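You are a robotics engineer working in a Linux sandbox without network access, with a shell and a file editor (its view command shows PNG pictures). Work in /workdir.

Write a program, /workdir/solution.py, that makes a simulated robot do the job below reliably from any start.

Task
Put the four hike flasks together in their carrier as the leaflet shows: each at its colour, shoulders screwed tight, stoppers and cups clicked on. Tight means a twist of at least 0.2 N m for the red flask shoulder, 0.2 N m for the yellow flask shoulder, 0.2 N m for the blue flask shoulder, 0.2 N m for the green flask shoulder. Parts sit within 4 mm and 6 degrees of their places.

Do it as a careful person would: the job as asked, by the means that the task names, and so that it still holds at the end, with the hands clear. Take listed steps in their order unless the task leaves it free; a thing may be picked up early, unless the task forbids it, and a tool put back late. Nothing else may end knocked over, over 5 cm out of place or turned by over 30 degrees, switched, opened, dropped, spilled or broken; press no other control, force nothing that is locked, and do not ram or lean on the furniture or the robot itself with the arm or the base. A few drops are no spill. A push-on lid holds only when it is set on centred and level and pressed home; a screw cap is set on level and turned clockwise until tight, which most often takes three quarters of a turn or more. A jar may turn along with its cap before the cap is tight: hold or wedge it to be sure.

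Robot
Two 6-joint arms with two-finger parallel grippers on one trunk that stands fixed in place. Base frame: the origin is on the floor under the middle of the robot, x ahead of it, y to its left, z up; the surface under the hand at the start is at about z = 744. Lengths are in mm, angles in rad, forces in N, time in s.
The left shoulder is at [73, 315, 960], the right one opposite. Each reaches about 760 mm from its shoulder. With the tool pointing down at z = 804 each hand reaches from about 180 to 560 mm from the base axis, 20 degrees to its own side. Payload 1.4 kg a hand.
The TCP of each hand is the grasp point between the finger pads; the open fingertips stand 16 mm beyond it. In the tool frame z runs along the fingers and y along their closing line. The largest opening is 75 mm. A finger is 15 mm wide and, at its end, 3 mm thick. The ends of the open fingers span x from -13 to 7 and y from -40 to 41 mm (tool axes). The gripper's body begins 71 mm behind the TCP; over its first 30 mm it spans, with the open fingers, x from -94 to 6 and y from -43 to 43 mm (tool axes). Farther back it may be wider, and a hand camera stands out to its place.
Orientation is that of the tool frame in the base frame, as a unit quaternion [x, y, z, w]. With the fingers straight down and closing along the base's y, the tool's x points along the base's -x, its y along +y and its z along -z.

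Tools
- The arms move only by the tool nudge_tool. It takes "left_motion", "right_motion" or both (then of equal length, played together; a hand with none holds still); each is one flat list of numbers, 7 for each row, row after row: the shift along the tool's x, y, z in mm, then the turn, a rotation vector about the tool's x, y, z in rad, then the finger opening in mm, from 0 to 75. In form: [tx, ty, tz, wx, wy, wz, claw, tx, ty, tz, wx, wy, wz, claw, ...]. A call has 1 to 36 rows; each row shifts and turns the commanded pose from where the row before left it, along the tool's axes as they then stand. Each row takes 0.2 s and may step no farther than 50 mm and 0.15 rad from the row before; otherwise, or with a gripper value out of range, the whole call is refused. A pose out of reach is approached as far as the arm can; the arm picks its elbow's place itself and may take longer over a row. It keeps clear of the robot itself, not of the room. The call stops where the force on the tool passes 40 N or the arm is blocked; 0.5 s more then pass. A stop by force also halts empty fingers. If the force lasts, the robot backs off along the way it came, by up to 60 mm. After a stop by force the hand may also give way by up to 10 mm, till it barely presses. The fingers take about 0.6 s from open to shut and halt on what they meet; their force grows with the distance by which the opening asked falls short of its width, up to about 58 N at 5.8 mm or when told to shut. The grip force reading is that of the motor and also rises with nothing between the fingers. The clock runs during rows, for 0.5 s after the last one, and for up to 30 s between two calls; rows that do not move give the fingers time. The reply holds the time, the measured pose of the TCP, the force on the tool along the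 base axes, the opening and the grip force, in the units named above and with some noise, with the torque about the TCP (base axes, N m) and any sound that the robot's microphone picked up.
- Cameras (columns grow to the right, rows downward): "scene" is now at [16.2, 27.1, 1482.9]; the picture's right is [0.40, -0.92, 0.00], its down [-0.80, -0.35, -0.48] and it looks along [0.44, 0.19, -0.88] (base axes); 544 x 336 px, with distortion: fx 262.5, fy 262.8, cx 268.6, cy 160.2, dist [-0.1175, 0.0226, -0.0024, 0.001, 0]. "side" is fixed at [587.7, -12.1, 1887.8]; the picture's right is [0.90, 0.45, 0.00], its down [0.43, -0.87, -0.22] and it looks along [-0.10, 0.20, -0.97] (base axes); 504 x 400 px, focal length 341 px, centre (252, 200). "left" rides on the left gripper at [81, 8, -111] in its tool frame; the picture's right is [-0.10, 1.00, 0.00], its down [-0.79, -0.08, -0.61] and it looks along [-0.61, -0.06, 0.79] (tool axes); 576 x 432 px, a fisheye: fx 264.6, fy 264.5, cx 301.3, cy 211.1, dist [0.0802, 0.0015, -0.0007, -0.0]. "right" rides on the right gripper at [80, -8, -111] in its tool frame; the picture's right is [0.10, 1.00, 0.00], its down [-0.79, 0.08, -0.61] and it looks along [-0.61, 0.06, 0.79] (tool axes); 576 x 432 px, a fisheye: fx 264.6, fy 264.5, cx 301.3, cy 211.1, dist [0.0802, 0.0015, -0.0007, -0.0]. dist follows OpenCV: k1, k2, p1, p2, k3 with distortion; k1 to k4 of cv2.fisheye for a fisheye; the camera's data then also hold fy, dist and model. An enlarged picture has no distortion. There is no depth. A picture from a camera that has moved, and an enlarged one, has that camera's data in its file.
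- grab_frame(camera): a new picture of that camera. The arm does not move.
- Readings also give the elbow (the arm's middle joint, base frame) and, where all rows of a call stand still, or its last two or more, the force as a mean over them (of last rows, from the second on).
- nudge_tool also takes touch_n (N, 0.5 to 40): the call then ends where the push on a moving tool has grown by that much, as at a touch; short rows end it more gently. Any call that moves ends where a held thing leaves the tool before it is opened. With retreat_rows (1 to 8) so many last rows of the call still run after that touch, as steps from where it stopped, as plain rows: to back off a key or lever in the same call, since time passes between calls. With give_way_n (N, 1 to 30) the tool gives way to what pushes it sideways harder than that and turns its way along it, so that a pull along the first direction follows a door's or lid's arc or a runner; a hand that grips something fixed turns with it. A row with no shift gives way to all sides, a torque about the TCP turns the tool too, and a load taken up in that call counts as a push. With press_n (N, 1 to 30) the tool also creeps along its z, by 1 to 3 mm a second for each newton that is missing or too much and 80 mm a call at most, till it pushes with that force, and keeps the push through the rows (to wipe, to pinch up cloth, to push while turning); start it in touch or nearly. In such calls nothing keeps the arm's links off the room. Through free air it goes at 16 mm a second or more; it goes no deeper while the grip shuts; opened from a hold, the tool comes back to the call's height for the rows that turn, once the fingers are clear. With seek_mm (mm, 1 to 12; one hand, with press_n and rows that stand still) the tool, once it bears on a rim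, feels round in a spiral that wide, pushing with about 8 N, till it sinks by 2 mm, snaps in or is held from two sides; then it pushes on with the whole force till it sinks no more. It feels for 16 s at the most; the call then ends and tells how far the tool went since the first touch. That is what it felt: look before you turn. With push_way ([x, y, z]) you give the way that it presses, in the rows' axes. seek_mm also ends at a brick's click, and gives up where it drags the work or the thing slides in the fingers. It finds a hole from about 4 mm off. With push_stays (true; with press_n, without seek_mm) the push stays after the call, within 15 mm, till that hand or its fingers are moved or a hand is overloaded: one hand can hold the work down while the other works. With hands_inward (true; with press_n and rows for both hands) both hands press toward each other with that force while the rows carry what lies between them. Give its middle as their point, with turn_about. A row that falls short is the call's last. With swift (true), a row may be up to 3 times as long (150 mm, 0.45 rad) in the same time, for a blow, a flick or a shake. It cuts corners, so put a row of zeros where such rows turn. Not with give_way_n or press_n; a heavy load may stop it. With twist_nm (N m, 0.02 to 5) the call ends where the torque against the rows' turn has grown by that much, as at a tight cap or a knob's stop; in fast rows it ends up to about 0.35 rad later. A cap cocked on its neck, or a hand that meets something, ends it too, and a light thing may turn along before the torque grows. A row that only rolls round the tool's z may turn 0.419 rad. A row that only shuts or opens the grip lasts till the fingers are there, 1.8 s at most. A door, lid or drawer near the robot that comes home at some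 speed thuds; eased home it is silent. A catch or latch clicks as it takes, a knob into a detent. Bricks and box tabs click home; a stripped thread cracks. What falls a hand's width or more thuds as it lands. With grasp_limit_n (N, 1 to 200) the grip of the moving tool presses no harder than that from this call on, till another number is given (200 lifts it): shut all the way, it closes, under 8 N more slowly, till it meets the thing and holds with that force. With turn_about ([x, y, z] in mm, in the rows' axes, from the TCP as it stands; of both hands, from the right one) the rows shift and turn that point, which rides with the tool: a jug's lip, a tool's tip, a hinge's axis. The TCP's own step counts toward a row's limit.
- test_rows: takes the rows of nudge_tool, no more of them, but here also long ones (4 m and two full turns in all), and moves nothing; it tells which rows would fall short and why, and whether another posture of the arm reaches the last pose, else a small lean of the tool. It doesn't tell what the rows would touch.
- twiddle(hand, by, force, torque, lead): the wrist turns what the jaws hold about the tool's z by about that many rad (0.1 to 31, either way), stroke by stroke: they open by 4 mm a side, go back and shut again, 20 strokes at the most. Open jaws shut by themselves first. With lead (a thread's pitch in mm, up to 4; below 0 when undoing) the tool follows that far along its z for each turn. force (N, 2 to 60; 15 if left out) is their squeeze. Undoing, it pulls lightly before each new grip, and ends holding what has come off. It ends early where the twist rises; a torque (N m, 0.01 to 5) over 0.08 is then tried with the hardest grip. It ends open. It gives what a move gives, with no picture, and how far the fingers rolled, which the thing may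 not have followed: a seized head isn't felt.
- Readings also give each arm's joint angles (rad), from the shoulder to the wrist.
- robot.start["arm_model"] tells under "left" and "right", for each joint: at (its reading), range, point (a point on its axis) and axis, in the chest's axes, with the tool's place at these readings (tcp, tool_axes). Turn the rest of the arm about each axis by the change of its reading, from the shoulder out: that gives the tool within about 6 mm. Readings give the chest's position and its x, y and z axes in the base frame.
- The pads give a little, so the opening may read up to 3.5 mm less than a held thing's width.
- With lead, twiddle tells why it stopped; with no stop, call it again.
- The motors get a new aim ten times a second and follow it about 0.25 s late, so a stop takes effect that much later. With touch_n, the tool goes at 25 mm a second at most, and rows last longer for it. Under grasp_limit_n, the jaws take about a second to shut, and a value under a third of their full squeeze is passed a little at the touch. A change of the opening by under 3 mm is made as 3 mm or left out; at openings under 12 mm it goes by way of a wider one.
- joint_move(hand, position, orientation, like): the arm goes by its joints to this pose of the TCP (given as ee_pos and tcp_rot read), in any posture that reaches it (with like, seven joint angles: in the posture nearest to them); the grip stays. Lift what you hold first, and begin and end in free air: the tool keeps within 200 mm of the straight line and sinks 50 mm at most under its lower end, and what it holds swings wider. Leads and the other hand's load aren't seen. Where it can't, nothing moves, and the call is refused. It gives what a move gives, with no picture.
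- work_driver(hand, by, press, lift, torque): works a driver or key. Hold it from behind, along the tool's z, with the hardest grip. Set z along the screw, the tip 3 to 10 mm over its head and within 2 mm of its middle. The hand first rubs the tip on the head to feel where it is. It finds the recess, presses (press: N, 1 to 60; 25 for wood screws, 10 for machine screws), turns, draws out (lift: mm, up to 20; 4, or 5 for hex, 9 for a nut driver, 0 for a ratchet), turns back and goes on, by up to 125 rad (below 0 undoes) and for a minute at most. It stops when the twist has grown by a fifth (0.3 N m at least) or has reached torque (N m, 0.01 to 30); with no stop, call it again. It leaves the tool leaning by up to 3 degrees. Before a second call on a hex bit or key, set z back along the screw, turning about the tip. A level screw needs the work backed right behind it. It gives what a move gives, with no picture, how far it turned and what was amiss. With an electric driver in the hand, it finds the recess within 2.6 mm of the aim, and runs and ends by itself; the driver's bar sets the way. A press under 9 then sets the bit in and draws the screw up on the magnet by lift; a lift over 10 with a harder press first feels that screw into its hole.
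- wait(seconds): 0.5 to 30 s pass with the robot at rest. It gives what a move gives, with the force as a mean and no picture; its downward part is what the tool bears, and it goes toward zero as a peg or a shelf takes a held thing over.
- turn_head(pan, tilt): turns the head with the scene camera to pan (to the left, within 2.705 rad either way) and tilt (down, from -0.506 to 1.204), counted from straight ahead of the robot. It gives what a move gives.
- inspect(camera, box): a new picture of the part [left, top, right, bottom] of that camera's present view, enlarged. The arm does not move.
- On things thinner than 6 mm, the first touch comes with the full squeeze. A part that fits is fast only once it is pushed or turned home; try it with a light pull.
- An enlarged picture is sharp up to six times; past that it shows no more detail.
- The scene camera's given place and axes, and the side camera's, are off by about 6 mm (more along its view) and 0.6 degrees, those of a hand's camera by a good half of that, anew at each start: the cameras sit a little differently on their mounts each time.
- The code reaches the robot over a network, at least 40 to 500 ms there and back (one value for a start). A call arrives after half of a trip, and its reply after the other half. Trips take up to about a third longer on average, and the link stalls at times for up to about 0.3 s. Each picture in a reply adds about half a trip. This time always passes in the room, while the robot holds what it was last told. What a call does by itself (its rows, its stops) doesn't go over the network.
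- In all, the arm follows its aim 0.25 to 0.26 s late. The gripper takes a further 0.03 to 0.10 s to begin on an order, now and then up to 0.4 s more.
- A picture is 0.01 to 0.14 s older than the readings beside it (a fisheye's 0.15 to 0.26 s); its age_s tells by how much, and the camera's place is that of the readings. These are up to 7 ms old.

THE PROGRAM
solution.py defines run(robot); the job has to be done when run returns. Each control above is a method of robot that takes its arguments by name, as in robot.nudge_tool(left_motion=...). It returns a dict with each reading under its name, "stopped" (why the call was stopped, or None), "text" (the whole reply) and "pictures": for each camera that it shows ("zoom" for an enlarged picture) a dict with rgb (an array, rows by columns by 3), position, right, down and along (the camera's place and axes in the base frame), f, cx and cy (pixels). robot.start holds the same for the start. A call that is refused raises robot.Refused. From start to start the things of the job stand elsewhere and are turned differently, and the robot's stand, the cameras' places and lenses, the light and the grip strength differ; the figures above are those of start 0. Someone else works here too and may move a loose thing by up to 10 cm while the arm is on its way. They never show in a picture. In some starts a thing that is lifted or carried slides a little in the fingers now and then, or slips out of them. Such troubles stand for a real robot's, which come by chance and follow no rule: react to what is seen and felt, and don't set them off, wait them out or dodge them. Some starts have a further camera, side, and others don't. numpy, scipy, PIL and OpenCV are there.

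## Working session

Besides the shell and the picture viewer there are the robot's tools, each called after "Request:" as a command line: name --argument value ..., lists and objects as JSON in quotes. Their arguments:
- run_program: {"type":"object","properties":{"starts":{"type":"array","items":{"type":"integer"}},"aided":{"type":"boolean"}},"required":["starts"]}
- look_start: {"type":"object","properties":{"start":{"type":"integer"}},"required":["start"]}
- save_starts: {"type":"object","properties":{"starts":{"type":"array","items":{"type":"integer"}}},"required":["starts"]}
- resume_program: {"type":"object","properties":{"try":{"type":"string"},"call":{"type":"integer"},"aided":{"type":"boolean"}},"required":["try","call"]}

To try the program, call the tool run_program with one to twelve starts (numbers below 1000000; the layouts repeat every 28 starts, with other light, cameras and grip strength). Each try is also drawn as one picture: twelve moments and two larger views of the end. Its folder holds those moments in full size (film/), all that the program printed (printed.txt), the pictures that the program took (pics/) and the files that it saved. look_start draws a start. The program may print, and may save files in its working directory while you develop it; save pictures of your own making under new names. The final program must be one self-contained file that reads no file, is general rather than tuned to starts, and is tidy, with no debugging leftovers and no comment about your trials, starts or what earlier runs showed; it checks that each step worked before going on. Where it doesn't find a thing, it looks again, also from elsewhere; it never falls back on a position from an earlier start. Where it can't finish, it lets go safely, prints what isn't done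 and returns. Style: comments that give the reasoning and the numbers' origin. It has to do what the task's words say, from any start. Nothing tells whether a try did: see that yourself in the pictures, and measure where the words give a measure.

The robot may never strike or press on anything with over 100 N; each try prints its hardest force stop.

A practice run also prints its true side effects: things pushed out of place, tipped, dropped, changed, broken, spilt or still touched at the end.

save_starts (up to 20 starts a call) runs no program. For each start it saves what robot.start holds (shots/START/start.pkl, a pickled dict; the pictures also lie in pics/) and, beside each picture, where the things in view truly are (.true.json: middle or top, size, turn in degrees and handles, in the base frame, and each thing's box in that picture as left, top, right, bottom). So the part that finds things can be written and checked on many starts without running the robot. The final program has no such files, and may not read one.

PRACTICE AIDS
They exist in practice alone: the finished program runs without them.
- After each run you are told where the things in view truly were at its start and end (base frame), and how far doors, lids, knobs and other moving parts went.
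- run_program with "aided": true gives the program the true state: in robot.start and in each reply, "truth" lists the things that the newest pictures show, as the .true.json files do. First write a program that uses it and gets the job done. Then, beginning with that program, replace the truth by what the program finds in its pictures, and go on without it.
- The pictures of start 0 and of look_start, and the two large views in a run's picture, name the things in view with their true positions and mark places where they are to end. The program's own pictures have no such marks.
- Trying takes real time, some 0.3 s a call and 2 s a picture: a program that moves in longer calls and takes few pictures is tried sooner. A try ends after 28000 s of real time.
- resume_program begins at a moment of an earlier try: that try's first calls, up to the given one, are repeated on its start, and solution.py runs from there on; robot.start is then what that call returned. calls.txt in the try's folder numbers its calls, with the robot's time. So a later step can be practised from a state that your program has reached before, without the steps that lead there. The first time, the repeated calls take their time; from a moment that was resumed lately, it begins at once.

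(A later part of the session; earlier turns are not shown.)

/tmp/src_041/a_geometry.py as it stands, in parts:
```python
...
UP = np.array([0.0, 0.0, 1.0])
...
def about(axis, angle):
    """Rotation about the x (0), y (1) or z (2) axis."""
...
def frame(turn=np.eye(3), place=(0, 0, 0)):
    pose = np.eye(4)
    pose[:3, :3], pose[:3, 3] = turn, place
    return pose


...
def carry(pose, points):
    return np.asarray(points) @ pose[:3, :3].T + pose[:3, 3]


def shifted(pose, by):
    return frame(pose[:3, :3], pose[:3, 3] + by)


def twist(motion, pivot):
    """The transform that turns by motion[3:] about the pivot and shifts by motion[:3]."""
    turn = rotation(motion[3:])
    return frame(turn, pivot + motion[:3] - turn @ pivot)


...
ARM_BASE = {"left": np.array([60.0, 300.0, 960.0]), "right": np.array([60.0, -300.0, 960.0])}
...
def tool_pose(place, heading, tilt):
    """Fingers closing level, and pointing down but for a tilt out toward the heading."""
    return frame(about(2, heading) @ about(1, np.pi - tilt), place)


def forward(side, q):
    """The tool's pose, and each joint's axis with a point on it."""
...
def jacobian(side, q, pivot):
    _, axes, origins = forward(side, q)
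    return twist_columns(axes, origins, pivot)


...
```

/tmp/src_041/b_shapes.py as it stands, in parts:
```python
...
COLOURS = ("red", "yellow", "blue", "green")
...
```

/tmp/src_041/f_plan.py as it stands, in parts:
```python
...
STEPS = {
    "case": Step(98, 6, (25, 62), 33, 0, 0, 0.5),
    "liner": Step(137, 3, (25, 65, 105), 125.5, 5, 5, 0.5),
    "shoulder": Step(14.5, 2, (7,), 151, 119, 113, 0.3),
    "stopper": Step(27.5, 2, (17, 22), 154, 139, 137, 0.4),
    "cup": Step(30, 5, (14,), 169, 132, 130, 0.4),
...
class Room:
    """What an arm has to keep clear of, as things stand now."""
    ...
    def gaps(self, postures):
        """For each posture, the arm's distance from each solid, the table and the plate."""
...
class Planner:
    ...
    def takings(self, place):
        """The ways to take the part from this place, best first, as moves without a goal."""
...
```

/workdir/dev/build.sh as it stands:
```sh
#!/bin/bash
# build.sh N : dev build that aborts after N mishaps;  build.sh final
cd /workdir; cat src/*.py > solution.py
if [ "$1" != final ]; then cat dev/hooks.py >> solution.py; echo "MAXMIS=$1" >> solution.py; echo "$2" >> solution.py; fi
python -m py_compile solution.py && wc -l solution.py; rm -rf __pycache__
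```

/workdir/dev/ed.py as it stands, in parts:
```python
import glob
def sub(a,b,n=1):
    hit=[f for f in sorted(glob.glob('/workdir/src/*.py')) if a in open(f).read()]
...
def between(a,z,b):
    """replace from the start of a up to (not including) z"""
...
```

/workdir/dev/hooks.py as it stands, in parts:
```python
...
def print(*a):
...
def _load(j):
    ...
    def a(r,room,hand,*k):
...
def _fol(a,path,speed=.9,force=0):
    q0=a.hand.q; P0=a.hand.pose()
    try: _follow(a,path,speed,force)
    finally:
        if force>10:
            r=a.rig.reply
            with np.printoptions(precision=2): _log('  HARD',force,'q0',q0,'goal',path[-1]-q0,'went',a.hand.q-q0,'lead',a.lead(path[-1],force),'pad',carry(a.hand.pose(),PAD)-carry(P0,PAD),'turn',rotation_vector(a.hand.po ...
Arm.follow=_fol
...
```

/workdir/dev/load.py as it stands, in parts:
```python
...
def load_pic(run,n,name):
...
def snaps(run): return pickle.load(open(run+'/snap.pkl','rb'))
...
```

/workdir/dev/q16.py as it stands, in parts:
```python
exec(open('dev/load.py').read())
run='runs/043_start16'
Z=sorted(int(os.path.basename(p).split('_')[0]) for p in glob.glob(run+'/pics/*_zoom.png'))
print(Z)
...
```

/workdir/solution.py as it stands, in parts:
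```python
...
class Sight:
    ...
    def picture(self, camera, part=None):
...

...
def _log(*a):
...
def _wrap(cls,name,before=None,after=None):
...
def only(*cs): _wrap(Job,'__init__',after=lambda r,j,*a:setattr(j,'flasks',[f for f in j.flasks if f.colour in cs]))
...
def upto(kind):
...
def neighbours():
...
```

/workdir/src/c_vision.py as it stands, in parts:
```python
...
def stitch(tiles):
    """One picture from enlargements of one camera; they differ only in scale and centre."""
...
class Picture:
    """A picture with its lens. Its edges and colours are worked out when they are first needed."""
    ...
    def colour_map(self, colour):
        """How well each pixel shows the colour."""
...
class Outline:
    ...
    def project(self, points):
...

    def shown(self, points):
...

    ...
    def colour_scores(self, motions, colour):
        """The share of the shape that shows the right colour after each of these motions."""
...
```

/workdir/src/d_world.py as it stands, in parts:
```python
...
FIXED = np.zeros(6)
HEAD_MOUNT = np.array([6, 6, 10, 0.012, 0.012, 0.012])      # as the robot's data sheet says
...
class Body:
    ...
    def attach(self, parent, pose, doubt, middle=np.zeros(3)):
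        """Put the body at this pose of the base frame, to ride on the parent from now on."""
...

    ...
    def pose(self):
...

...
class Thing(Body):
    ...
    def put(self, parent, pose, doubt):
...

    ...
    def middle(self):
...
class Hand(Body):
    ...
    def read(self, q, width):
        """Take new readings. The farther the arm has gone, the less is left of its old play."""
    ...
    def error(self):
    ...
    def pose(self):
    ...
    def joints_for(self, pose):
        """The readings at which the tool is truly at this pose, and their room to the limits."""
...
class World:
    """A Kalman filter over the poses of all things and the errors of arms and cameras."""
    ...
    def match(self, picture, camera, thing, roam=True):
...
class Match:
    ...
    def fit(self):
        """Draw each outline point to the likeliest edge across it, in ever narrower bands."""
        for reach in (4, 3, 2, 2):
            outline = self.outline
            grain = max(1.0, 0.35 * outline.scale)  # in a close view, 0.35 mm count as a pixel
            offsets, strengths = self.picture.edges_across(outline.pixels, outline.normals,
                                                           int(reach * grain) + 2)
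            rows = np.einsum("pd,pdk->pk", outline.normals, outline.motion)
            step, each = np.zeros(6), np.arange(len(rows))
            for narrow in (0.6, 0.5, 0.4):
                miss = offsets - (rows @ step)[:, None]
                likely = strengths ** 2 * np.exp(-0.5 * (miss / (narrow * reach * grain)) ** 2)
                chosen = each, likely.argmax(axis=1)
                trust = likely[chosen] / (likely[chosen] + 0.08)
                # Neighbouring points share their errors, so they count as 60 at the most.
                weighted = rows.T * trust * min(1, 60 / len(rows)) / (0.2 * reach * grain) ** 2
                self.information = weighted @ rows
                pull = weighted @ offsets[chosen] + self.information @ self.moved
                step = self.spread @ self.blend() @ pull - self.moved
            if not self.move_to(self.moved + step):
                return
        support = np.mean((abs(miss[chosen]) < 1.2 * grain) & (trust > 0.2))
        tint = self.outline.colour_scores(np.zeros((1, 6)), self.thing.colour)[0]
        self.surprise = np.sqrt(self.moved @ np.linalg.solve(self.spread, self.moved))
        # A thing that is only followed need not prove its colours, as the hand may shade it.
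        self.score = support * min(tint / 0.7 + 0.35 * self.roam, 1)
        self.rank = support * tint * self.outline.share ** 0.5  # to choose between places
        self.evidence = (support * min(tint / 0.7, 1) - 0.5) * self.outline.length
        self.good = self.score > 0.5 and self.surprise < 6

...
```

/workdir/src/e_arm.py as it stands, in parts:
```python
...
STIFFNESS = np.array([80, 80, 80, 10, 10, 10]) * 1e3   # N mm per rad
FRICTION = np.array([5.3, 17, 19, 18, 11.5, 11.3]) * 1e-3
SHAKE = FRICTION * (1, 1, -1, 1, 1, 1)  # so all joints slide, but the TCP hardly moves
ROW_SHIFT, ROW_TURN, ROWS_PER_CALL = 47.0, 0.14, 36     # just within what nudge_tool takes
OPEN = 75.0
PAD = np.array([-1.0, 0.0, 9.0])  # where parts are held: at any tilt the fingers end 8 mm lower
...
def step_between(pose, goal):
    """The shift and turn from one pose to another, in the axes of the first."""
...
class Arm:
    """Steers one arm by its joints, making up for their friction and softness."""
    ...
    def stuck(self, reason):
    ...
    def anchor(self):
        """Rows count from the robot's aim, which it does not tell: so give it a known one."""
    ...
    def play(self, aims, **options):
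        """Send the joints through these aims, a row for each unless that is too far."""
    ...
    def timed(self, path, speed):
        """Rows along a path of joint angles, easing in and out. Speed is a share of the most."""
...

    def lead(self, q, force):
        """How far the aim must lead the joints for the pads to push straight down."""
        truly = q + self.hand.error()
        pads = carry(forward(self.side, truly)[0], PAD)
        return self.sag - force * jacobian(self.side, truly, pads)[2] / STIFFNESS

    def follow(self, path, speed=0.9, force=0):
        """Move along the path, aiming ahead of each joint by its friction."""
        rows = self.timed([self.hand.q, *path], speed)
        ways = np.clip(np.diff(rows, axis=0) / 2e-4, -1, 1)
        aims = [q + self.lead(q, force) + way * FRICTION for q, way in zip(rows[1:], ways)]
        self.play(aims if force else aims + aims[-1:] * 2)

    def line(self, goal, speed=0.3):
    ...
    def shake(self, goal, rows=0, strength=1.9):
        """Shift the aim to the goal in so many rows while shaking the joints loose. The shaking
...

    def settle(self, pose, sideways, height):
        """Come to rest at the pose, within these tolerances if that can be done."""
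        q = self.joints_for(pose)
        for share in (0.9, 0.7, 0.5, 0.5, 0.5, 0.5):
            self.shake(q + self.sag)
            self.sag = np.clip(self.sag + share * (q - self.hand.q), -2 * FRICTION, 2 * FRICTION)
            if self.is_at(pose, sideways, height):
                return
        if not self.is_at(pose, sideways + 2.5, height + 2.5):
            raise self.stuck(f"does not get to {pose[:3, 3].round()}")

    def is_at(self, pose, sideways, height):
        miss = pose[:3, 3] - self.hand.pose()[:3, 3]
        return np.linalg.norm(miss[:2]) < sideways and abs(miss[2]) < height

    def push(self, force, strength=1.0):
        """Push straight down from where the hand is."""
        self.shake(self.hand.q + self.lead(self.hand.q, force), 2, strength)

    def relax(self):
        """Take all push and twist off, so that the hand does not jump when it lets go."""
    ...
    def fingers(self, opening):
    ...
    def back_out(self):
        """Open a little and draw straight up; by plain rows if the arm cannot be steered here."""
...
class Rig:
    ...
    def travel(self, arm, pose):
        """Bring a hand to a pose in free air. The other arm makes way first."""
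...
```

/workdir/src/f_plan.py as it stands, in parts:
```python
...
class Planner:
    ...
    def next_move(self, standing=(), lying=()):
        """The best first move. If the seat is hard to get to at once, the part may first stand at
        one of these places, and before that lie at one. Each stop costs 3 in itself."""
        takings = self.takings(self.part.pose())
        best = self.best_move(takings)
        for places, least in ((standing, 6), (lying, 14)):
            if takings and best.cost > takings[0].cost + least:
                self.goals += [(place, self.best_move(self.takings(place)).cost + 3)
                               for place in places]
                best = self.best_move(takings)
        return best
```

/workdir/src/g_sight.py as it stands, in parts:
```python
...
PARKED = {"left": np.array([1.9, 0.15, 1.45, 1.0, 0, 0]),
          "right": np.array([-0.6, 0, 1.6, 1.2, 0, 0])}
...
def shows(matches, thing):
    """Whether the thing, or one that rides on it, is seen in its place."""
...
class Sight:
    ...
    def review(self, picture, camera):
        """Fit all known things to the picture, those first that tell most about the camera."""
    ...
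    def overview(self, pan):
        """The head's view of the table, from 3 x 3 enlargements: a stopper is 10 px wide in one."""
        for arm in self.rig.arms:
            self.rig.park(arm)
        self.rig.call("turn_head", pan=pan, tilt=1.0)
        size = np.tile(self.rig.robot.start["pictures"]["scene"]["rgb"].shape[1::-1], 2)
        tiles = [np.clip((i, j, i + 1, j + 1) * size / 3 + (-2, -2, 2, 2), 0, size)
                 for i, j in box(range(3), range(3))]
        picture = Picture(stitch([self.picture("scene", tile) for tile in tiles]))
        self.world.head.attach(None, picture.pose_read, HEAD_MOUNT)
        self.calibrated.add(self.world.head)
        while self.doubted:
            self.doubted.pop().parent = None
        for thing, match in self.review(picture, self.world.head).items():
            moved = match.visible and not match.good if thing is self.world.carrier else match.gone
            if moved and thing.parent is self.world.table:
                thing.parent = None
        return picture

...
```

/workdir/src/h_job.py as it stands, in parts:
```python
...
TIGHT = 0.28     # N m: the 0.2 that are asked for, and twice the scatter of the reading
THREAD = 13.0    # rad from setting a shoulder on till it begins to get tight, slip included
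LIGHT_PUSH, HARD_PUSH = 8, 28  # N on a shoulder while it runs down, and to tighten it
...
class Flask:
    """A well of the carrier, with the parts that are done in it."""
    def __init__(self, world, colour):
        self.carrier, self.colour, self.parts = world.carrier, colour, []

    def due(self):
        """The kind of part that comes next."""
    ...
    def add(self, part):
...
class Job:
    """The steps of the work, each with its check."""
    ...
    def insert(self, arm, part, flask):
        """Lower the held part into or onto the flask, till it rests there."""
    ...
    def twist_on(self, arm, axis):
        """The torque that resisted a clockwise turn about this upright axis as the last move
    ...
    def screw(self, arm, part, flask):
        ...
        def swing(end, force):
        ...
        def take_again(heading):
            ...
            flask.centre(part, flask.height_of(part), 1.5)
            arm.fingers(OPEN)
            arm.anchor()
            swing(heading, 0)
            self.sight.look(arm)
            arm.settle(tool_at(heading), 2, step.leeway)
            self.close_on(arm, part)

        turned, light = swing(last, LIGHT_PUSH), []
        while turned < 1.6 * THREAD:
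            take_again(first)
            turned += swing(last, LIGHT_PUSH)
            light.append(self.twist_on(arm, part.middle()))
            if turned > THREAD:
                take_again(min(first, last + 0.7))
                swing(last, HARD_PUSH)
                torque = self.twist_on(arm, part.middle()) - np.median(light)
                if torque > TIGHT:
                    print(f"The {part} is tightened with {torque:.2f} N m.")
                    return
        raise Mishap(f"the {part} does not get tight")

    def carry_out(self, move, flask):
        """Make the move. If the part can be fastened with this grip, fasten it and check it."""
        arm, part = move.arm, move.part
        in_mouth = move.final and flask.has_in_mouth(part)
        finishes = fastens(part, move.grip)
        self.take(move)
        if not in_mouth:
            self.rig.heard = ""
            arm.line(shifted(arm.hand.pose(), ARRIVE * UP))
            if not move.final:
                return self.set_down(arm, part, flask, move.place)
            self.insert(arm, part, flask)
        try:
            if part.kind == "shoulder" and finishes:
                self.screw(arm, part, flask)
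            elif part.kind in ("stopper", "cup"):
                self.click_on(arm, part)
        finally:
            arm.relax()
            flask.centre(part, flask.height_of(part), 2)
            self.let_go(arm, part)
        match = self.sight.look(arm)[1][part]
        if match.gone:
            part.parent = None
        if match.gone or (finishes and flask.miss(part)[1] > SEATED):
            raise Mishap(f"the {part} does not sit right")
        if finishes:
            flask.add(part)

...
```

```bash
cd /workdir; ls runs/044_start14/*.pkl; cat > /tmp/exp.py <<'E'
RESUME='/workdir/runs/044_start14/state0109.pkl'
def run(robot):
    j=Job(robot); _load(j); a=j.rig.arms[1]; h=a.hand; a.aim=None; a.opening=0; a.sag=np.array([1,-7,-2,-3,0,0])*1e-3
    P0=h.pose(); pad=carry(P0,PAD); q0=h.q
    def report(name,f):
        t=j.rig.reply['t']
        try: f(); r='ok'
        except Mishap as m: r=str(m)[13:60]
        R=j.rig.reply
        with np.printoptions(precision=2):
            st=step_between(forward('left',h.q)[0],forward('left',a.aim)[0]) if a.aim is not None else np.zeros(6)
            builtins.print(name,r,'%.1fs'%(R['t']-t),'lag %.0f %.2f'%(np.linalg.norm(st[:3]),np.linalg.norm(st[3:])),None if a.aim is None else a.aim-h.q,R['left_wrist_force'],R['left_torque'][2])
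    def again():
        a.relax(); a.fingers(OPEN); a.anchor(); a.follow([q0]); a.settle(P0,2,2); a.fingers(0)
    def path(by): return [a.joints_for(twist(np.r_[0,0,0,0,0,-x],pad)@P0) for x in np.linspace(0,by,13)[1:]]
    for F in (20,25,28,31,34):
        for n in (2,14):
            a.anchor(); g=h.q+a.lead(h.q,F)
            report('static %d %d'%(F,n),lambda:a.play([g]*n)); a.relax()
    again()
    for F in (28,34):
        report('push %d'%F,lambda:a.push(F)); a.relax()
    again()
    for F in (22,25,28):
        report('stroke %d'%F,lambda:a.follow(path(.52),force=F)); again()
    report('pre',lambda:a.play([h.q+a.lead(h.q,28)])); report('stroke after',lambda:a.follow(path(.52),force=28)); again()
    report('pre14',lambda:a.play([h.q+a.lead(h.q,14)])); report('stroke after',lambda:a.follow(path(.52),force=28)); again()
E
dev/build.sh 99 "$(cat /tmp/exp.py)"
```

```text
runs/044_start14/snap.pkl
runs/044_start14/state0049.pkl
runs/044_start14/state0075.pkl
runs/044_start14/state0109.pkl
2228 solution.py
```

Request:
resume_program --try "044_start14" --call 368 --aided true

```text
start 14: the program ran to its end; ended at 982 s after 101 calls; force stops 0; side effects: flask shoulder yellow is still touched; picture: runs/045_start14/film.png
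truly, at the start (base frame, mm): flask carrier middle [627.0, 33.0, 761.0], turned -105.0 degrees; red flask case middle [542.0, 502.0, 804.0], turned 140.0 degrees; flask liner middle [598.0, -187.0, 814.0], turned 117.0 degrees; yellow flask case middle [514.0, 367.0, 804.0], turned -13.0 degrees; flask liner middle [683.0, -203.0, 814.0], turned 69.0 degrees; blue flask case middle [759.0, 508.0, 804.0], turned -22.0 degrees; flask liner middle [326.0, -377.0, 814.0], turned -8.0 degrees; green flask case middle [607.0, 334.0, 804.0], turned -73.0 degrees; flask liner middle [359.0, -234.0, 814.0], turned 113.0 degrees; red flask shoulder middle [422.0, 421.0, 761.0], turned -4.0 degrees; flask stopper middle [465.0, 179.0, 756.0], turned -84.0 degrees; red flask cup middle [479.0, -316.0, 765.0], turned 10.0 degrees; yellow flask shoulder middle [388.0, 187.0, 761.0], turned 71.0 degrees; flask stopper middle [524.0, 174.0, 756.0], turned -86.0 degrees; yellow flask cup middle [481.0, -198.0, 765.0], turned 14.0 degrees; blue flask shoulder middle [443.0, 545.0, 761.0], turned 66.0 degrees
truly, at the end (base frame, mm): flask carrier middle [627.0, 33.0, 761.0], turned -105.0 degrees; red flask case middle [542.0, 502.0, 804.0], turned 140.0 degrees; flask liner middle [598.0, -187.0, 814.0], turned 117.0 degrees; yellow flask case middle [647.0, 70.0, 811.0], turned 168.0 degrees; flask liner middle [683.0, -203.0, 814.0], turned 69.0 degrees; blue flask case middle [759.0, 508.0, 804.0], turned -22.0 degrees; flask liner middle [326.0, -377.0, 814.0], turned -8.0 degrees; green flask case middle [607.0, 334.0, 804.0], turned -73.0 degrees; flask liner middle [647.0, 70.0, 826.0], turned -3.0 degrees; red flask shoulder middle [422.0, 421.0, 761.0], turned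 -4.0 degrees; flask stopper middle [465.0, 179.0, 756.0], turned -84.0 degrees; red flask cup middle [479.0, -316.0, 765.0], turned 10.0 degrees; yellow flask shoulder middle [647.0, 70.0, 882.0], turned -83.0 degrees; flask stopper middle [524.0, 174.0, 756.0], turned -86.0 degrees; yellow flask cup middle [481.0, -198.0, 765.0], turned 14.0 degrees; blue flask shoulder middle [443.0, 545.0, 761.0], turned 66.0 degrees
static 20 2 ok 1.6s lag 161 0.49 [0.   0.14 0.07 0.27 0.06 0.01] [3.2, -1.1, 18.3] -0.02
static 20 14 ok 4.1s lag 162 0.49 [0.   0.13 0.08 0.27 0.06 0.  ] [4.4, -1.2, 17.3] -0.01
static 25 2 ok 1.8s lag 201 0.61 [0.   0.17 0.11 0.33 0.07 0.  ] [-1.0, 0.9, 21.0] -0.01
static 25 14 ok 4.4s lag 202 0.61 [ 0.    0.17  0.11  0.33  0.07 -0.  ] [5.1, -2.8, 22.6] 0.05
static 28 2 ok 2.0s lag 219 0.68 [ 0.    0.18  0.12  0.37  0.08 -0.  ] [-0.2, -0.6, 21.4] 0.02
static 28 14 stopped in row 19 (left hand): the arm was bloc 5.1s lag 0 0.00 None [-6.5, 2.9, 3.8] 0.04
static 31 2 stopped in row 9 (left hand): the arm was block 2.9s lag 0 0.00 None [-7.0, 3.8, 1.8] 0.04
static 31 14 stopped in row 21 (left hand): the arm was bloc 5.3s lag 0 0.00 None [1.2, -0.9, 6.0] 0.02
static 34 2 stopped in row 8 (left hand): the arm was block 2.7s lag 0 0.00 None [0.4, 1.1, 3.8] 0.05
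static 34 14 stopped in row 20 (left hand): the arm was bloc 5.1s lag 0 0.00 None [-1.1, -0.1, 4.0] 0.05
push 28 stopped in row 20 (left hand): the arm was bloc 5.2s lag 0 0.00 None [-5.4, 2.5, 3.7] 0.06
push 34 stopped in row 22 (left hand): the arm was bloc 5.5s lag 0 0.00 None [-0.8, -0.1, 3.7] 0.02
stroke 22 ok 3.0s lag 187 0.57 [0.01 0.15 0.09 0.33 0.02 0.05] [-4.4, -0.8, 18.4] 0.55
stroke 25 ok 3.0s lag 213 0.65 [0.01 0.18 0.11 0.37 0.03 0.06] [-5.5, 0.4, 22.4] 0.57
stroke 28 stopped in row 13 (left hand): the arm was bloc 3.6s lag 0 0.00 None [-1.2, 0.1, 4.4] 0.03
pre ok 1.8s lag 219 0.68 [-0.    0.19  0.12  0.37  0.08 -0.  ] [3.1, -1.4, 22.5] 0.0
stroke after stopped in row 8 (left hand): the arm was block 2.7s lag 0 0.00 None [0.2, -0.1, 2.6] 0.1
pre14 ok 1.2s lag 120 0.35 [-0.    0.1   0.06  0.18  0.04 -0.  ] [3.7, -2.1, 13.2] 0.06
stroke after stopped in row 10 (left hand): the arm was bloc 3.1s lag 0 0.00 None [-0.9, 0.0, 3.6] 0.07
```

```bash
cd /workdir; for s in 65 13; do grep -h " stroke " runs/041_start$s/log.txt | awk '{printf "%s:%s%s ", $3,$4,($6==28?"*\n":"")}'; done; cat > /tmp/exp.py <<'E'
RESUME='/workdir/runs/044_start14/state0109.pkl'
def run(robot):
    j=Job(robot); _load(j); a=j.rig.arms[1]; h=a.hand; a.aim=None; a.opening=0; a.parked=False; w=j.world
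    def report(name,f):
        try: f(); r='ok'
        except Mishap as m: r=str(m)[-70:-40]
        R=j.rig.reply
        with np.printoptions(precision=3):
            builtins.print(name,r,None if a.aim is None else (a.aim-h.q)[1:5],R['left_wrist_force'])
        return r=='ok'
    a.back_out(); z=w.table.pose()[2,3]
    for rad,tilt in ((590,.35),(480,.95)):
        best=None
        for b in np.arange(-.6,1,.03):
            T=tool_pose(np.r_[ARM_BASE['left'][:2]+rad*np.array([np.cos(b),np.sin(b)]),z+25],b,tilt); q,room=h.joints_for(T)
            if room>0 and T[0,3]>400:
                g=Room(h,10).gaps([q])[0][:-2].min()
                if best is None or g>best[0]: best=g,T
        builtins.print(rad,tilt,best and (round(best[0]),best[1][:3,3]))
        if not best or best[0]<8: continue
        T=best[1]; a.opening=10; j.rig.travel(a,shifted(T,30*UP)); a.line(shifted(T,-15*UP)); a.push(4)
        for F in (22,25,27,29,31,33,35,38):
            g=h.q+a.lead(h.q,F)
            if not report('static %d'%F,lambda:a.play([g]*14)): break
        a.relax(); a.line(shifted(T,60*UP))
_S['flask']=None
Arm.push=lambda s,force,strength=1.0: s.shake(s.hand.q+s.lead(s.hand.q,force),2,strength)
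E
dev/build.sh 99 "$(cat /tmp/exp.py)"
```

```text
2.7:0.19 4.5:0.17 6.2:0.14 7.9:0.13 9.7:0.14 11.4:0.15 13.2:0.38 13.2:0.62*
 2.9:0.18 4.8:0.15 1.7:0.16 3.3:0.16 4.9:0.15 6.4:0.14 8.0:0.39 9.6:0.33 11.2:0.32 12.7:0.35 14.3:0.34 14.3:0.71*
 3.2:0.17 5.3:0.23 7.4:0.15 9.5:0.15 11.6:0.15 13.7:0.36 13.7:0.56*
 2.9:0.2 4.8:0.18 6.7:0.16 8.7:0.15 10.6:0.14 12.5:0.17 14.4:0.33 14.4:0.67*
 3.4:0.18 5.7:0.15 8.0:0.1 10.2:0.19 12.5:0.25 14.8:0.28 14.8:0.59*
 3.5:0.18 5.8:0.13 8.0:0.15 10.3:0.14 12.6:0.3 14.8:0.33 14.8:0.55*
 3.1:0.15 5.2:0.2 7.2:0.17 9.3:0.18 11.4:0.18 13.5:0.35 13.5:0.58*
 2.6:0.21 4.4:0.17 6.1:0.18 7.9:0.17 9.6:0.16 11.3:0.18 13.1:0.34 13.1:0.74*
 2228 solution.py
```

Request:
resume_program --try "044_start14" --call 368 --aided true

```text
start 14: the program ran to its end; ended at 816 s after 14 calls; force stops 0; side effects: none; picture: runs/046_start14/film.png
truly, at the start (base frame, mm): flask carrier middle [627.0, 33.0, 761.0], turned -105.0 degrees; red flask case middle [542.0, 502.0, 804.0], turned 140.0 degrees; flask liner middle [598.0, -187.0, 814.0], turned 117.0 degrees; yellow flask case middle [514.0, 367.0, 804.0], turned -13.0 degrees; flask liner middle [683.0, -203.0, 814.0], turned 69.0 degrees; blue flask case middle [759.0, 508.0, 804.0], turned -22.0 degrees; flask liner middle [326.0, -377.0, 814.0], turned -8.0 degrees; green flask case middle [607.0, 334.0, 804.0], turned -73.0 degrees; flask liner middle [359.0, -234.0, 814.0], turned 113.0 degrees; red flask shoulder middle [422.0, 421.0, 761.0], turned -4.0 degrees; flask stopper middle [465.0, 179.0, 756.0], turned -84.0 degrees; red flask cup middle [479.0, -316.0, 765.0], turned 10.0 degrees; yellow flask shoulder middle [388.0, 187.0, 761.0], turned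 71.0 degrees; flask stopper middle [524.0, 174.0, 756.0], turned -86.0 degrees; yellow flask cup middle [481.0, -198.0, 765.0], turned 14.0 degrees; blue flask shoulder middle [443.0, 545.0, 761.0], turned 66.0 degrees
truly, at the end (base frame, mm): flask carrier middle [627.0, 33.0, 761.0], turned -105.0 degrees; red flask case middle [542.0, 502.0, 804.0], turned 140.0 degrees; flask liner middle [598.0, -187.0, 814.0], turned 117.0 degrees; yellow flask case middle [648.0, 70.0, 811.0], turned -73.0 degrees; flask liner middle [683.0, -203.0, 814.0], turned 69.0 degrees; blue flask case middle [759.0, 508.0, 804.0], turned -22.0 degrees; flask liner middle [326.0, -377.0, 814.0], turned -8.0 degrees; green flask case middle [607.0, 334.0, 804.0], turned -73.0 degrees; flask liner middle [648.0, 70.0, 826.0], turned 115.0 degrees; red flask shoulder middle [422.0, 421.0, 761.0], turned -4.0 degrees; flask stopper middle [465.0, 179.0, 756.0], turned -84.0 degrees; red flask cup middle [479.0, -316.0, 765.0], turned 10.0 degrees; yellow flask shoulder middle [648.0, 70.0, 882.0], turned 51.0 degrees; flask stopper middle [524.0, 174.0, 756.0], turned -86.0 degrees; yellow flask cup middle [481.0, -198.0, 765.0], turned 14.0 degrees; blue flask shoulder middle [443.0, 545.0, 761.0], turned 66.0 degrees
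590 0.35 None
480 0.95 (48, array([401.2, 637.6, 765.4]))
static 22 ok [0.097 0.071 0.34  0.004] [3.3, 4.6, 13.5]
static 25 ok [0.116 0.087 0.398 0.005] [3.2, 4.6, 18.1]
static 27 ok [0.123 0.094 0.431 0.005] [3.2, 4.1, 18.9]
static 29 hand on something outside); th None [0.5, 0.0, 2.4]
```

```bash
cd /workdir; grep TEXT runs/046_start14/log.txt | cut -c1-300; cat > /tmp/mine.py <<'E'
exec(open('dev/load.py').read())
import re
out=[]
for run in sorted(glob.glob('runs/0[2-4]*_start*')):
    if not os.path.exists(run+'/snap.pkl') or not os.path.exists(run+'/log.txt'): continue
    L=open(run+'/log.txt').read().split('\n'); S=None
    for l in L:
        m=re.match(r'(\d+)/\d+ +push (25|30|34) ',l)
        if m:
            S=S or [s for s in snaps(run) if s.get('side')]
            c=[s for s in S if s['n']>int(m[1])]
            if not c: continue
            s=c[0]; q=s['hands'][s['side']][0]; T=forward(s['side'],q)[0]
            lead=-int(m[2])*jacobian(s['side'],q,carry(T,PAD))[2]/STIFFNESS
            st=step_between(T,forward(s['side'],q+lead)[0])
            out.append((lead[1],run[5:],m[1],m[2],q[1:4],lead[1:5],round(np.linalg.norm(st[:3]))))
for o in sorted(out,key=lambda o:-o[0])[:14]: print(*o[1:])
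import collections
C=collections.Counter()
for run in glob.glob('runs/04[0-2]_start*'):
    if not os.path.exists(run+'/log.txt'): continue
    L=open(run+'/log.txt').read().split('\n')
    for a,b in zip(L,L[1:]):
        if 'snap' in a: C[(re.findall(r'push \d+',b) or ['-'])[0]]+=1
print(C)
E
python /tmp/mine.py
```

```text
120/811   TEXT nudge_tool ['stops so far: 1', 'stopped in row 14 (left hand): the arm was blocked (hand on something outside); the commanded pose is now the measured one'] [0.5, 0.0, 2.4] [-1.3, 0.5, -1.0]
032_start10 866 34 [0.75 0.97 0.76] [0.23 0.16 0.41 0.  ] 226
032_start12 835 34 [0.68 1.08 0.73] [0.23 0.16 0.41 0.01] 221
032_start10 999 34 [0.7  1.02 0.86] [ 0.22  0.15  0.33 -0.02] 193
031_start8 721 34 [0.61 1.13 0.86] [0.21 0.15 0.32 0.02] 183
042_start8 355 34 [0.63 1.07 0.93] [0.21 0.14 0.29 0.07] 177
031_start2 988 34 [0.72 1.03 0.98] [ 0.21  0.13  0.21 -0.01] 159
031_start2 956 34 [0.67 1.11 0.92] [0.21 0.14 0.23 0.01] 164
032_start10 865 30 [0.75 0.97 0.76] [0.21 0.14 0.36 0.  ] 203
032_start7 822 34 [0.57 1.23 0.81] [ 0.21  0.15  0.31 -0.01] 180
032_start12 834 30 [0.68 1.08 0.73] [0.2  0.14 0.36 0.01] 199
032_start10 998 30 [0.7  1.02 0.86] [ 0.19  0.13  0.29 -0.01] 173
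032_start12 916 30 [0.62 1.13 0.84] [0.19 0.13 0.28 0.  ] 168
031_start8 720 30 [0.61 1.13 0.86] [0.19 0.13 0.28 0.01] 164
042_start8 354 30 [0.63 1.07 0.93] [0.19 0.13 0.26 0.06] 158
Counter({'push 19': 49, 'push 12': 8, 'push 25': 2, 'push 30': 1})
```

```bash
cd /workdir; for s in 14 42; do grep -h "settle x" runs/044_start$s/log.txt | awk '{printf "%s ", $3}'; echo; done; cat > /tmp/exp.py <<'E'
RESUME='/workdir/runs/044_start14/state0109.pkl'
def run(robot):
    j=Job(robot); _load(j); a=j.rig.arms[1]; h=a.hand; a.aim=None; a.opening=0; a.sag=np.array([1,-7,-2,-3,0,0])*1e-3
    P0=h.pose(); pad=carry(P0,PAD); q0=h.q
    def path(x,y): return [a.joints_for(twist(np.r_[0,0,0,0,0,-t],pad)@P0) for t in np.linspace(x,y,13)[1:]]
    for st in (1.9,2.6):
      builtins.print('strength',st)
      for k in range(7):
        a.follow(path(0,.52),force=8); a.relax(); a.fingers(OPEN); a.anchor(); a.follow(path(.52,0))
        o=[str((h.pose()-P0)[:3,3].round().astype(int))]
        for share in (0.9, 0.7, 0.5, 0.5, 0.5, 0.5):
            a.shake(q0+a.sag,0,st); s=a.sag
            a.sag=np.clip(a.sag+share*(q0-h.q),-2*FRICTION,2*FRICTION)
            o.append('s%s e%s z%.1f'%((s*1e3)[1:4].round().astype(int),((h.q-q0)*1e3)[1:4].round().astype(int),(h.pose()-P0)[2,3]))
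            if a.is_at(P0,2,2): break
        builtins.print(' | '.join(o).replace('  ',' ').replace('[ ','[')); a.fingers(0)
    a.back_out()
E
dev/build.sh 99 "$(cat /tmp/exp.py)"
```

```text
x1 x1 x2 x1 x1 x1 x2 x1 x1 x2 x1 x2 x2 x2 x2 x5 x2 x1 x1 x1 x1 x1 x4 x2 x2 x1 x2 x2 x4 x2 x1 x2 x1 x4 x2 x1 x3 x1 x3 
x1 x1 x3 x1 x2 x2 x2 x2 x1 x1 x2 x1 x1 x2 x1 x1 x1 x3 x2 x2 x2 x1 x2 x2 x2 x1 x3 x1 x1 x3 x3 x1 x2 x1 x1 x1 x4 x1 x2 x2 x2 x1 x1 
2218 solution.py
```

Request:
resume_program --try "044_start14" --call 368 --aided true

```text
start 14: the program ran to its end; ended at 1034 s after 118 calls; force stops 0; side effects: none; picture: runs/047_start14/film.png
truly, at the start (base frame, mm): flask carrier middle [627.0, 33.0, 761.0], turned -105.0 degrees; red flask case middle [542.0, 502.0, 804.0], turned 140.0 degrees; flask liner middle [598.0, -187.0, 814.0], turned 117.0 degrees; yellow flask case middle [514.0, 367.0, 804.0], turned -13.0 degrees; flask liner middle [683.0, -203.0, 814.0], turned 69.0 degrees; blue flask case middle [759.0, 508.0, 804.0], turned -22.0 degrees; flask liner middle [326.0, -377.0, 814.0], turned -8.0 degrees; green flask case middle [607.0, 334.0, 804.0], turned -73.0 degrees; flask liner middle [359.0, -234.0, 814.0], turned 113.0 degrees; red flask shoulder middle [422.0, 421.0, 761.0], turned -4.0 degrees; flask stopper middle [465.0, 179.0, 756.0], turned -84.0 degrees; red flask cup middle [479.0, -316.0, 765.0], turned 10.0 degrees; yellow flask shoulder middle [388.0, 187.0, 761.0], turned 71.0 degrees; flask stopper middle [524.0, 174.0, 756.0], turned -86.0 degrees; yellow flask cup middle [481.0, -198.0, 765.0], turned 14.0 degrees; blue flask shoulder middle [443.0, 545.0, 761.0], turned 66.0 degrees
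truly, at the end (base frame, mm): flask carrier middle [627.0, 33.0, 761.0], turned -105.0 degrees; red flask case middle [542.0, 502.0, 804.0], turned 140.0 degrees; flask liner middle [598.0, -187.0, 814.0], turned 117.0 degrees; yellow flask case middle [648.0, 68.0, 811.0], turned -110.0 degrees; flask liner middle [683.0, -203.0, 814.0], turned 69.0 degrees; blue flask case middle [759.0, 508.0, 804.0], turned -22.0 degrees; flask liner middle [326.0, -377.0, 814.0], turned -8.0 degrees; green flask case middle [607.0, 334.0, 804.0], turned -73.0 degrees; red flask shoulder middle [422.0, 421.0, 761.0], turned -4.0 degrees; flask stopper middle [465.0, 179.0, 756.0], turned -84.0 degrees; red flask cup middle [479.0, -316.0, 765.0], turned 10.0 degrees; yellow flask shoulder middle [648.0, 68.0, 882.0], turned 9.0 degrees; flask stopper middle [524.0, 174.0, 756.0], turned -86.0 degrees; yellow flask cup middle [481.0, -198.0, 765.0], turned 14.0 degrees; blue flask shoulder middle [443.0, 545.0, 761.0], turned 66.0 degrees; flask stopper middle [519.0, 100.0, 756.0], turned -104.0 degrees
strength 1.9
[2 2 9] | s[-7 -2 -3] e[-6 6 -5] z3.4 | s[-2 -7 1] e[-3 -8 3] z5.7 | s[1 -2 -1] e[1 -1 5] z0.5
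[0 -1 4] | s[0 -1 -3] e[9 -4 3] z-2.8 | s[-8 2 -6] e[5 10 -8] z-4.7 | s[-12 -5  0] e[1 0 2] z0.7
[2 0 12] | s[-12 -5 -1] e[-7 -2 -2] z6.6 | s[-6 -3 1] e[-7 5 -2] z3.9 | s[-1 -7 2] e[2 -2 2] z0.6
[0 0 6] | s[-2 -6 1] e[-6 -4 4] z5.7 | s[3 -2 -3] e[3 7 1] z-2.9 | s[1 -7 -3] e[0 12 -11] z-1.7
[2 -1 7] | s[1 -13  2] e[3 -11  2] z3.3 | s[-2 -3 0] e[6 4 1] z-4.0 | s[-6 -6 -1] e[2 6 -7] z-1.2
[1 0 10] | s[-7 -9 3] e[-4 -6 5] z5.5 | s[-3 -4 -1] e[-3 1 -3] z3.1 | s[-1 -5 1] e[0 -6 5] z3.4 | s[-1 -2 -2] e[-1 8 -4] z-0.5
[1 1 5] | s[0 -6 0] e[0 -8 3] z4.2 | s[0 2 -3] e[0 5 -6] z0.2
strength 2.6
[0 1 4] | s[0 -2 2] e[11 -4 7] z-4.7 | s[-10  2 -5] e[-4 11 -10] z0.7
[2 1 10] | s[-8 -6 2] e[7 -8 7] z-0.4
[1 1 12] | s[-14  1 -4] e[-8 6 -5] z4.2 | s[-6 -5 0] e[-7 5 0] z3.6 | s[-2 -8 1] e[3 2 -2] z-0.8
[2 0 8] | s[-3 -9 1] e[6 -4 -1] z-0.5
[1 0 10] | s[-8 -6 3] e[-2 2 0] z2.0
[1 0 9] | s[-6 -8 2] e[2 -1 3] z-0.2
[1 0 10] | s[-8 -7 -1] e[1 -2 1] z1.4
```

```bash
cd /workdir; cat > /tmp/q.py <<'E'
exec(open('dev/load.py').read())
run='runs/043_start16'
Z=sorted(int(os.path.basename(p).split('_')[0]) for p in glob.glob(run+'/pics/*_zoom.png'))
ims=[]
for tiles,full in((Z[:9],0),(Z[-9:],1)):
  pic=Picture(stitch([load_pic(run,k,'zoom') for k in tiles]))
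  W=World(); W.covariance*=1e-4; W.table.attach(None,frame(place=743*UP),FIXED)
  for s in W.hands: W.hands[s].q=PARKED[s]
  W.carrier.put(W.table,frame(about(2,np.radians(86.5)),(545,352,743)),np.r_[1,1,0,0,0,.003])
  for f in [Flask(W,c) for c in COLOURS]*full:
    for k in STEPS:
        p=next(p for p in W.parts if p.kind==k and not p.parent and p.colour in (f.colour,'grey')); f.add(p)
  W.head.attach(None,pic.pose_read,HEAD_MOUNT)
  m=W.match(pic,W.head,W.carrier); o=m.outline
  tint=o.colour_scores(np.zeros((1,6)),None)[0]
  print(full,'score',m.score,'tint',tint,'support',m.score/min(tint/.7+.35,1),'cast',pic.cast)
  for name,pts in o.shape.coloured.items():
    pts=carry(o.pose,pts); px=o.project(pts[o.shown(pts)]).round().astype(int)
    print(name,len(px),pic.colour_map(name)[0,px[:,1],px[:,0]],np.median(pic.maps['hsv'][px[:,1],px[:,0]],0) if len(px) else '')
  ims.append(cv2.resize(pic.rgb[250:480,500:870,::-1],None,fx=2,fy=2,interpolation=cv2.INTER_CUBIC))
cv2.imwrite('/tmp/a.png',np.hstack(ims))
E
python /tmp/q.py; ls shots | tr '\n' ' '; ls dev | tr '\n' ' '
```

```text
0 score 0.9525316455696202 tint 1.0 support 0.9525316455696202 cast [1.1  0.98 0.92]
red 10 [255 255 255 255 255 255 255 255 255 255] [350.41   0.5  173.82]
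yellow 10 [255 255 255 255 255 255 255 255 255 255] [ 47.07   0.49 208.13]
blue 10 [255 255 255 255 255 255 255 255 255 255] [223.33   0.58 182.15]
green 10 [255 255 255 255 255 255 255 255 255 255] [142.48   0.37 127.37]
1 score 0.38576761214963856 tint 0.07450981 support 0.8451612903225807 cast [1.09 0.98 0.93]
red 3 [19 38  0] [335.08   0.31 126.53]
yellow 2 [255 255] [ 37.91   0.39 140.3 ]
blue 2 [ 27 255] [235.83   0.3  112.02]
green 0 [] 
0 1 10 11 12 13 2 3 4 5 6 7 8 9 a1.py a2.py a3.py a4.py a5.py a6.py build.sh c1.py cal.pkl cal.py cal2.py collect.py drp.sh e1.py e10.py e2.py e3.py e4.py e5.py e6.py e7.py e8.py e9.py ed.py exp2.py exp_base.py hooks.py kin.py kin0.py l1.pkl l10.pkl l11.pkl l12.pkl l13.pkl l2.pkl l4.pkl l5.pkl l6.pkl l7.pkl l8.pkl l9.pkl load.py mis.sh mont.py p1.py p2.py par.sh q14.py q16.py s0.py s1.py s2.py s3.py s4.py show.sh t1.py t2.py t3.py t4.py t5.py vis0.py w1.pkl w10.pkl w11.pkl w12.pkl w13.pkl w2.pkl w4.pkl w5.pkl w6.pkl w7.pkl w8.pkl w9.pkl x1.py yaw.py 
```

View /tmp/a.png

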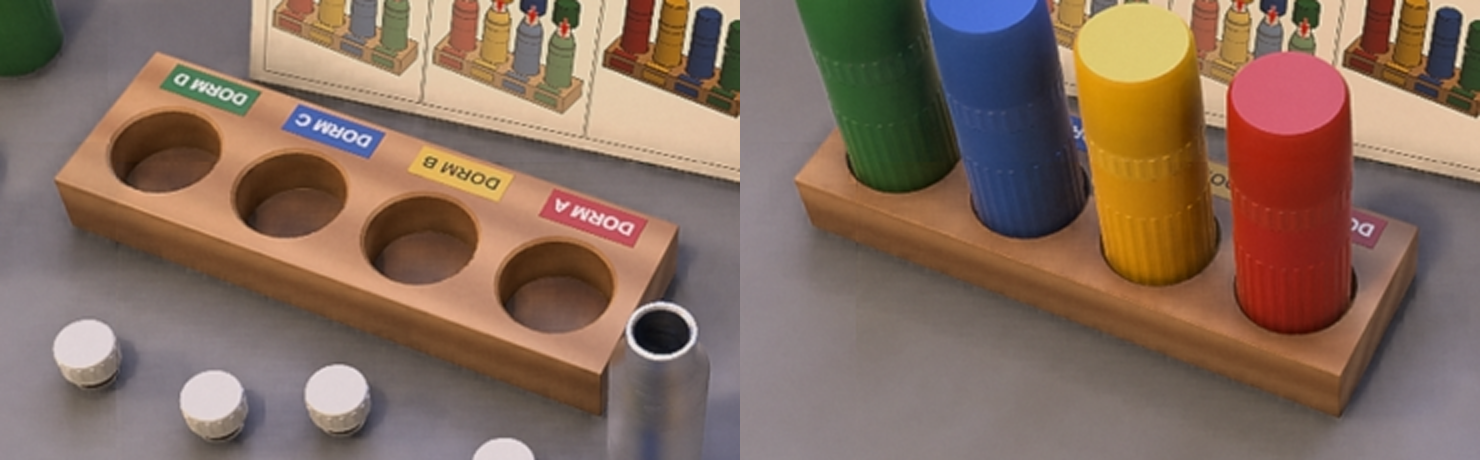

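```bash
cd /workdir; python - <<'E'
import sys; sys.path.insert(0,'dev')
from ed import *
# carrier
sub("""        self.surprise = np.sqrt(self.moved @ np.linalg.solve(self.spread, self.moved))
""","""        if any(part.parent is self.thing is self.world.carrier for part in self.world.parts):
            tint = max(tint, 0.6)  # the cases in it may hide or shade all its labels
        surprise = np.sqrt(self.moved @ np.linalg.solve(self.spread, self.moved))
""")
sub("self.good = self.score > 0.5 and self.surprise < 6","self.good = self.score > 0.5 and surprise < 6")
sub("""        for thing, match in self.review(picture, self.world.head).items():
            moved = match.visible and not match.good if thing is self.world.carrier else match.gone
            if moved and thing.parent is self.world.table:
                thing.parent = None
""","""        matches = self.review(picture, self.world.head)
        for thing, match in matches.items():
            missed = match.visible if thing is self.world.carrier else match.gone
            if missed and not shows(matches, thing) and thing.parent is self.world.table:
                thing.parent = None
""")
# push cap
sub("""ROW_SHIFT, ROW_TURN,""","""MOST_LEAD = 0.68  # rad: if the tool ends 0.7 rad off its aim, the robot takes it for blocked
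ROW_SHIFT, ROW_TURN,""")
between("    def lead(self, q, force):","        rows = self.timed(",'''    def give(self, q):
        """How far the aim must lead the joints for the pads to push down with one newton."""
        truly = q + self.hand.error()
        pads = carry(forward(self.side, truly)[0], PAD)
        return -jacobian(self.side, truly, pads)[2] / STIFFNESS

    def follow(self, path, speed=0.9, force=0):
        """Move along the path, aiming ahead of each joint by its friction. Meanwhile push down
        with this force, or with as much of it as a stretched arm can keep up."""
        lean = self.give(path[-1]) @ forward(self.side, path[-1])[1]
        force = min(force, MOST_LEAD / np.linalg.norm(lean))
''')
sub("""        aims = [q + self.lead(q, force) + way * FRICTION for q, way in zip(rows[1:], ways)]
""","""        aims = [q + self.sag + force * self.give(q) + way * FRICTION
                for q, way in zip(rows[1:], ways)]
""")
sub("self.shake(self.hand.q + self.lead(self.hand.q, force), 2, strength)","self.shake(self.hand.q + self.sag + force * self.give(self.hand.q), 2, strength)")
# settle
between("    def settle(self, pose, sideways, height):","    def is_at(",'''    def settle(self, pose, sideways, height):
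        """Come to rest at the pose. A stretched arm ends each shake some millimetres off by
        chance, so after four of them the tolerances widen, by up to 2.5 mm."""
        q = self.joints_for(pose)
        for count in range(9):
            share, slack = max(0.9 - 0.2 * count, 0.4), max(count - 3, 0) / 2
            self.shake(q + self.sag)
            self.sag = np.clip(self.sag + share * (q - self.hand.q), -2 * FRICTION, 2 * FRICTION)
            if self.is_at(pose, sideways + slack, height + slack):
                return
        raise self.stuck(f"does not get to {pose[:3, 3].round()}")

''')
# screwing progress
sub("""        self.carrier, self.colour, self.parts = world.carrier, colour, []
""","""        self.carrier, self.colour, self.parts = world.carrier, colour, []
        self.turned, self.drags = 0.0, []  # its shoulder's light strokes: their sum and torques
""")
between("        turned, light = swing(last, LIGHT_PUSH), []","                if torque > TIGHT:",'''        flask.turned += swing(last, LIGHT_PUSH)
        limit = max(flask.turned, THREAD) + 0.6 * THREAD
        while flask.turned < limit:
            take_again(first)
            flask.turned += swing(last, LIGHT_PUSH)
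            flask.drags.append(self.twist_on(arm, part.middle()))
            if flask.turned > THREAD:
                take_again(min(first, last + 0.7))
                swing(last, HARD_PUSH)
                torque = self.twist_on(arm, part.middle()) - np.median(flask.drags)
''')
# no lifting out of a mouth
sub("""        one of these places, and before that lie at one. Each stop costs 3 in itself.\"\"\"""","""        one of these places, and before that lie at one. Each stop costs 3 in itself. A part in
        the mouth stays there, as it may already hold and would take the flask along.\"\"\"""")
sub("if takings and best.cost > takings[0].cost + least:","if takings and not self.in_mouth and best.cost > takings[0].cost + least:")
E
sed -i 's/a.lead(path\[-1\],force)/force*a.give(path[-1])/' dev/hooks.py; grep -n "surprise\|\.lead(" src/*.py dev/hooks.py; awk 'length>100{print FILENAME":"FNR": "length}' src/*.py; sed -n '/def screw/,/def carry_out/p' src/h_job.py | tail -22
```

```text
src/d_world.py:382:        surprise = np.sqrt(self.moved @ np.linalg.solve(self.spread, self.moved))
src/d_world.py:387:        self.good = self.score > 0.5 and surprise < 6
            arm.anchor()
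            swing(heading, 0)
            self.sight.look(arm)
            arm.settle(tool_at(heading), 2, step.leeway)
            self.close_on(arm, part)

        flask.turned += swing(last, LIGHT_PUSH)
        limit = max(flask.turned, THREAD) + 0.6 * THREAD
        while flask.turned < limit:
            take_again(first)
            flask.turned += swing(last, LIGHT_PUSH)
            flask.drags.append(self.twist_on(arm, part.middle()))
            if flask.turned > THREAD:
                take_again(min(first, last + 0.7))
                swing(last, HARD_PUSH)
                torque = self.twist_on(arm, part.middle()) - np.median(flask.drags)
                if torque > TIGHT:
                    print(f"The {part} is tightened with {torque:.2f} N m.")
                    return
        raise Mishap(f"the {part} does not get tight")

    def carry_out(self, move, flask):
```

```bash
cd /workdir; python - <<'E'
import sys; sys.path.insert(0,'dev')
from ed import *
sub("""            self.rig.heard = ""
            arm.line(""","""            self.rig.heard, flask.turned = "", 0.0
            arm.line(""")
import glob,re,numpy as np
rows=[]
for f in sorted(glob.glob('runs/03*_start*/log.txt')+glob.glob('runs/04*_start*/log.txt')):
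    light=[]
    for l in open(f):
        if 'MOVE' in l and 'TRUE' not in l: light=[]
        m=re.match(r'\S+ stroke (\S+) (\S+) \S+ (\d+)',l)
        if m:
            if int(m[3])<10: light.append(float(m[2]))
            elif light: rows.append((round(light[-1]-np.median(light),2),round(float(m[2])-np.median(light),2),float(m[1]),int(m[3]),f[5:-8]))
print(len(rows))
for r in sorted(rows,key=lambda r:r[1])[:32]: print(*r)
a=np.array([r[:2] for r in rows]); print(np.percentile(a[a[:,1]>.28],[0,5,25,50,75,100],axis=0).T)
E
```

```text
100
0.19 0.3 13.6 28 032_start12
0.18 0.31 14.9 28 032_start0
0.15 0.36 14.4 28 040_start57
0.22 0.36 14.4 28 041_start61
0.15 0.38 14.7 28 041_start59
0.17 0.39 14.8 28 041_start13
0.02 0.39 14.3 28 041_start65
0.11 0.4 13.6 28 032_start11
0.05 0.4 13.2 28 032_start3
0.1 0.4 13.1 28 040_start62
0.12 0.4 13.3 28 040_start66
0.1 0.4 14.8 28 041_start13
0.17 0.4 13.5 28 041_start13
0.2 0.4 13.7 28 041_start65
0.15 0.41 13.2 28 032_start12
0.15 0.42 13.1 28 032_start11
0.2 0.42 13.4 28 032_start11
0.1 0.42 14.4 28 032_start12
0.1 0.42 14.8 28 032_start4
0.22 0.42 14.2 28 032_start7
0.17 0.42 14.9 28 040_start64
0.15 0.42 14.2 28 041_start59
0.17 0.42 13.3 28 041_start61
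0.11 0.43 14.9 28 032_start3
0.13 0.43 13.3 28 040_start66
0.15 0.43 13.0 28 041_start58
0.09 0.44 13.1 28 030_start11
0.15 0.44 14.8 28 032_start4
0.15 0.44 14.4 28 040_start62
0.2 0.44 14.7 28 041_start69
0.17 0.44 14.9 28 041_start69
0.15 0.44 13.6 28 041_start69
[[0.     0.069  0.11   0.15   0.1725 0.24  ]
 [0.3    0.3895 0.43   0.47   0.52   0.62  ]]
```

```bash
cd /workdir; cat > /tmp/exp.py <<'E'
only('yellow'); neighbours(); upto('shoulder'); MAXREAL=4000; TIGHT=9
def _tw2(r,j,a,*k):
    F=j.rig.reply[a.side+'_wrist_force']; j.sight.picture(a.side); T={t['name']:t for t in _S['truth']}; c=_S['flask'].colour
    x,y=T.get(c+' flask shoulder'),T.get(c+' flask case'); _log('TW %.2f %.0f'%(r,F[2]),*([(x['yaw']-y['yaw'])%360,y['yaw']] if x and y else ['-','-']))
_wrap(Job,'twist_on',after=_tw2)
E
dev/build.sh 0 "$(cat /tmp/exp.py)"; sed -i 's/if flask.turned > THREAD:/if flask.turned > 6:/; s/limit = max(flask.turned, THREAD) + 0.6 \* THREAD/limit = 13/' solution.py
```

```text
2218 solution.py
```

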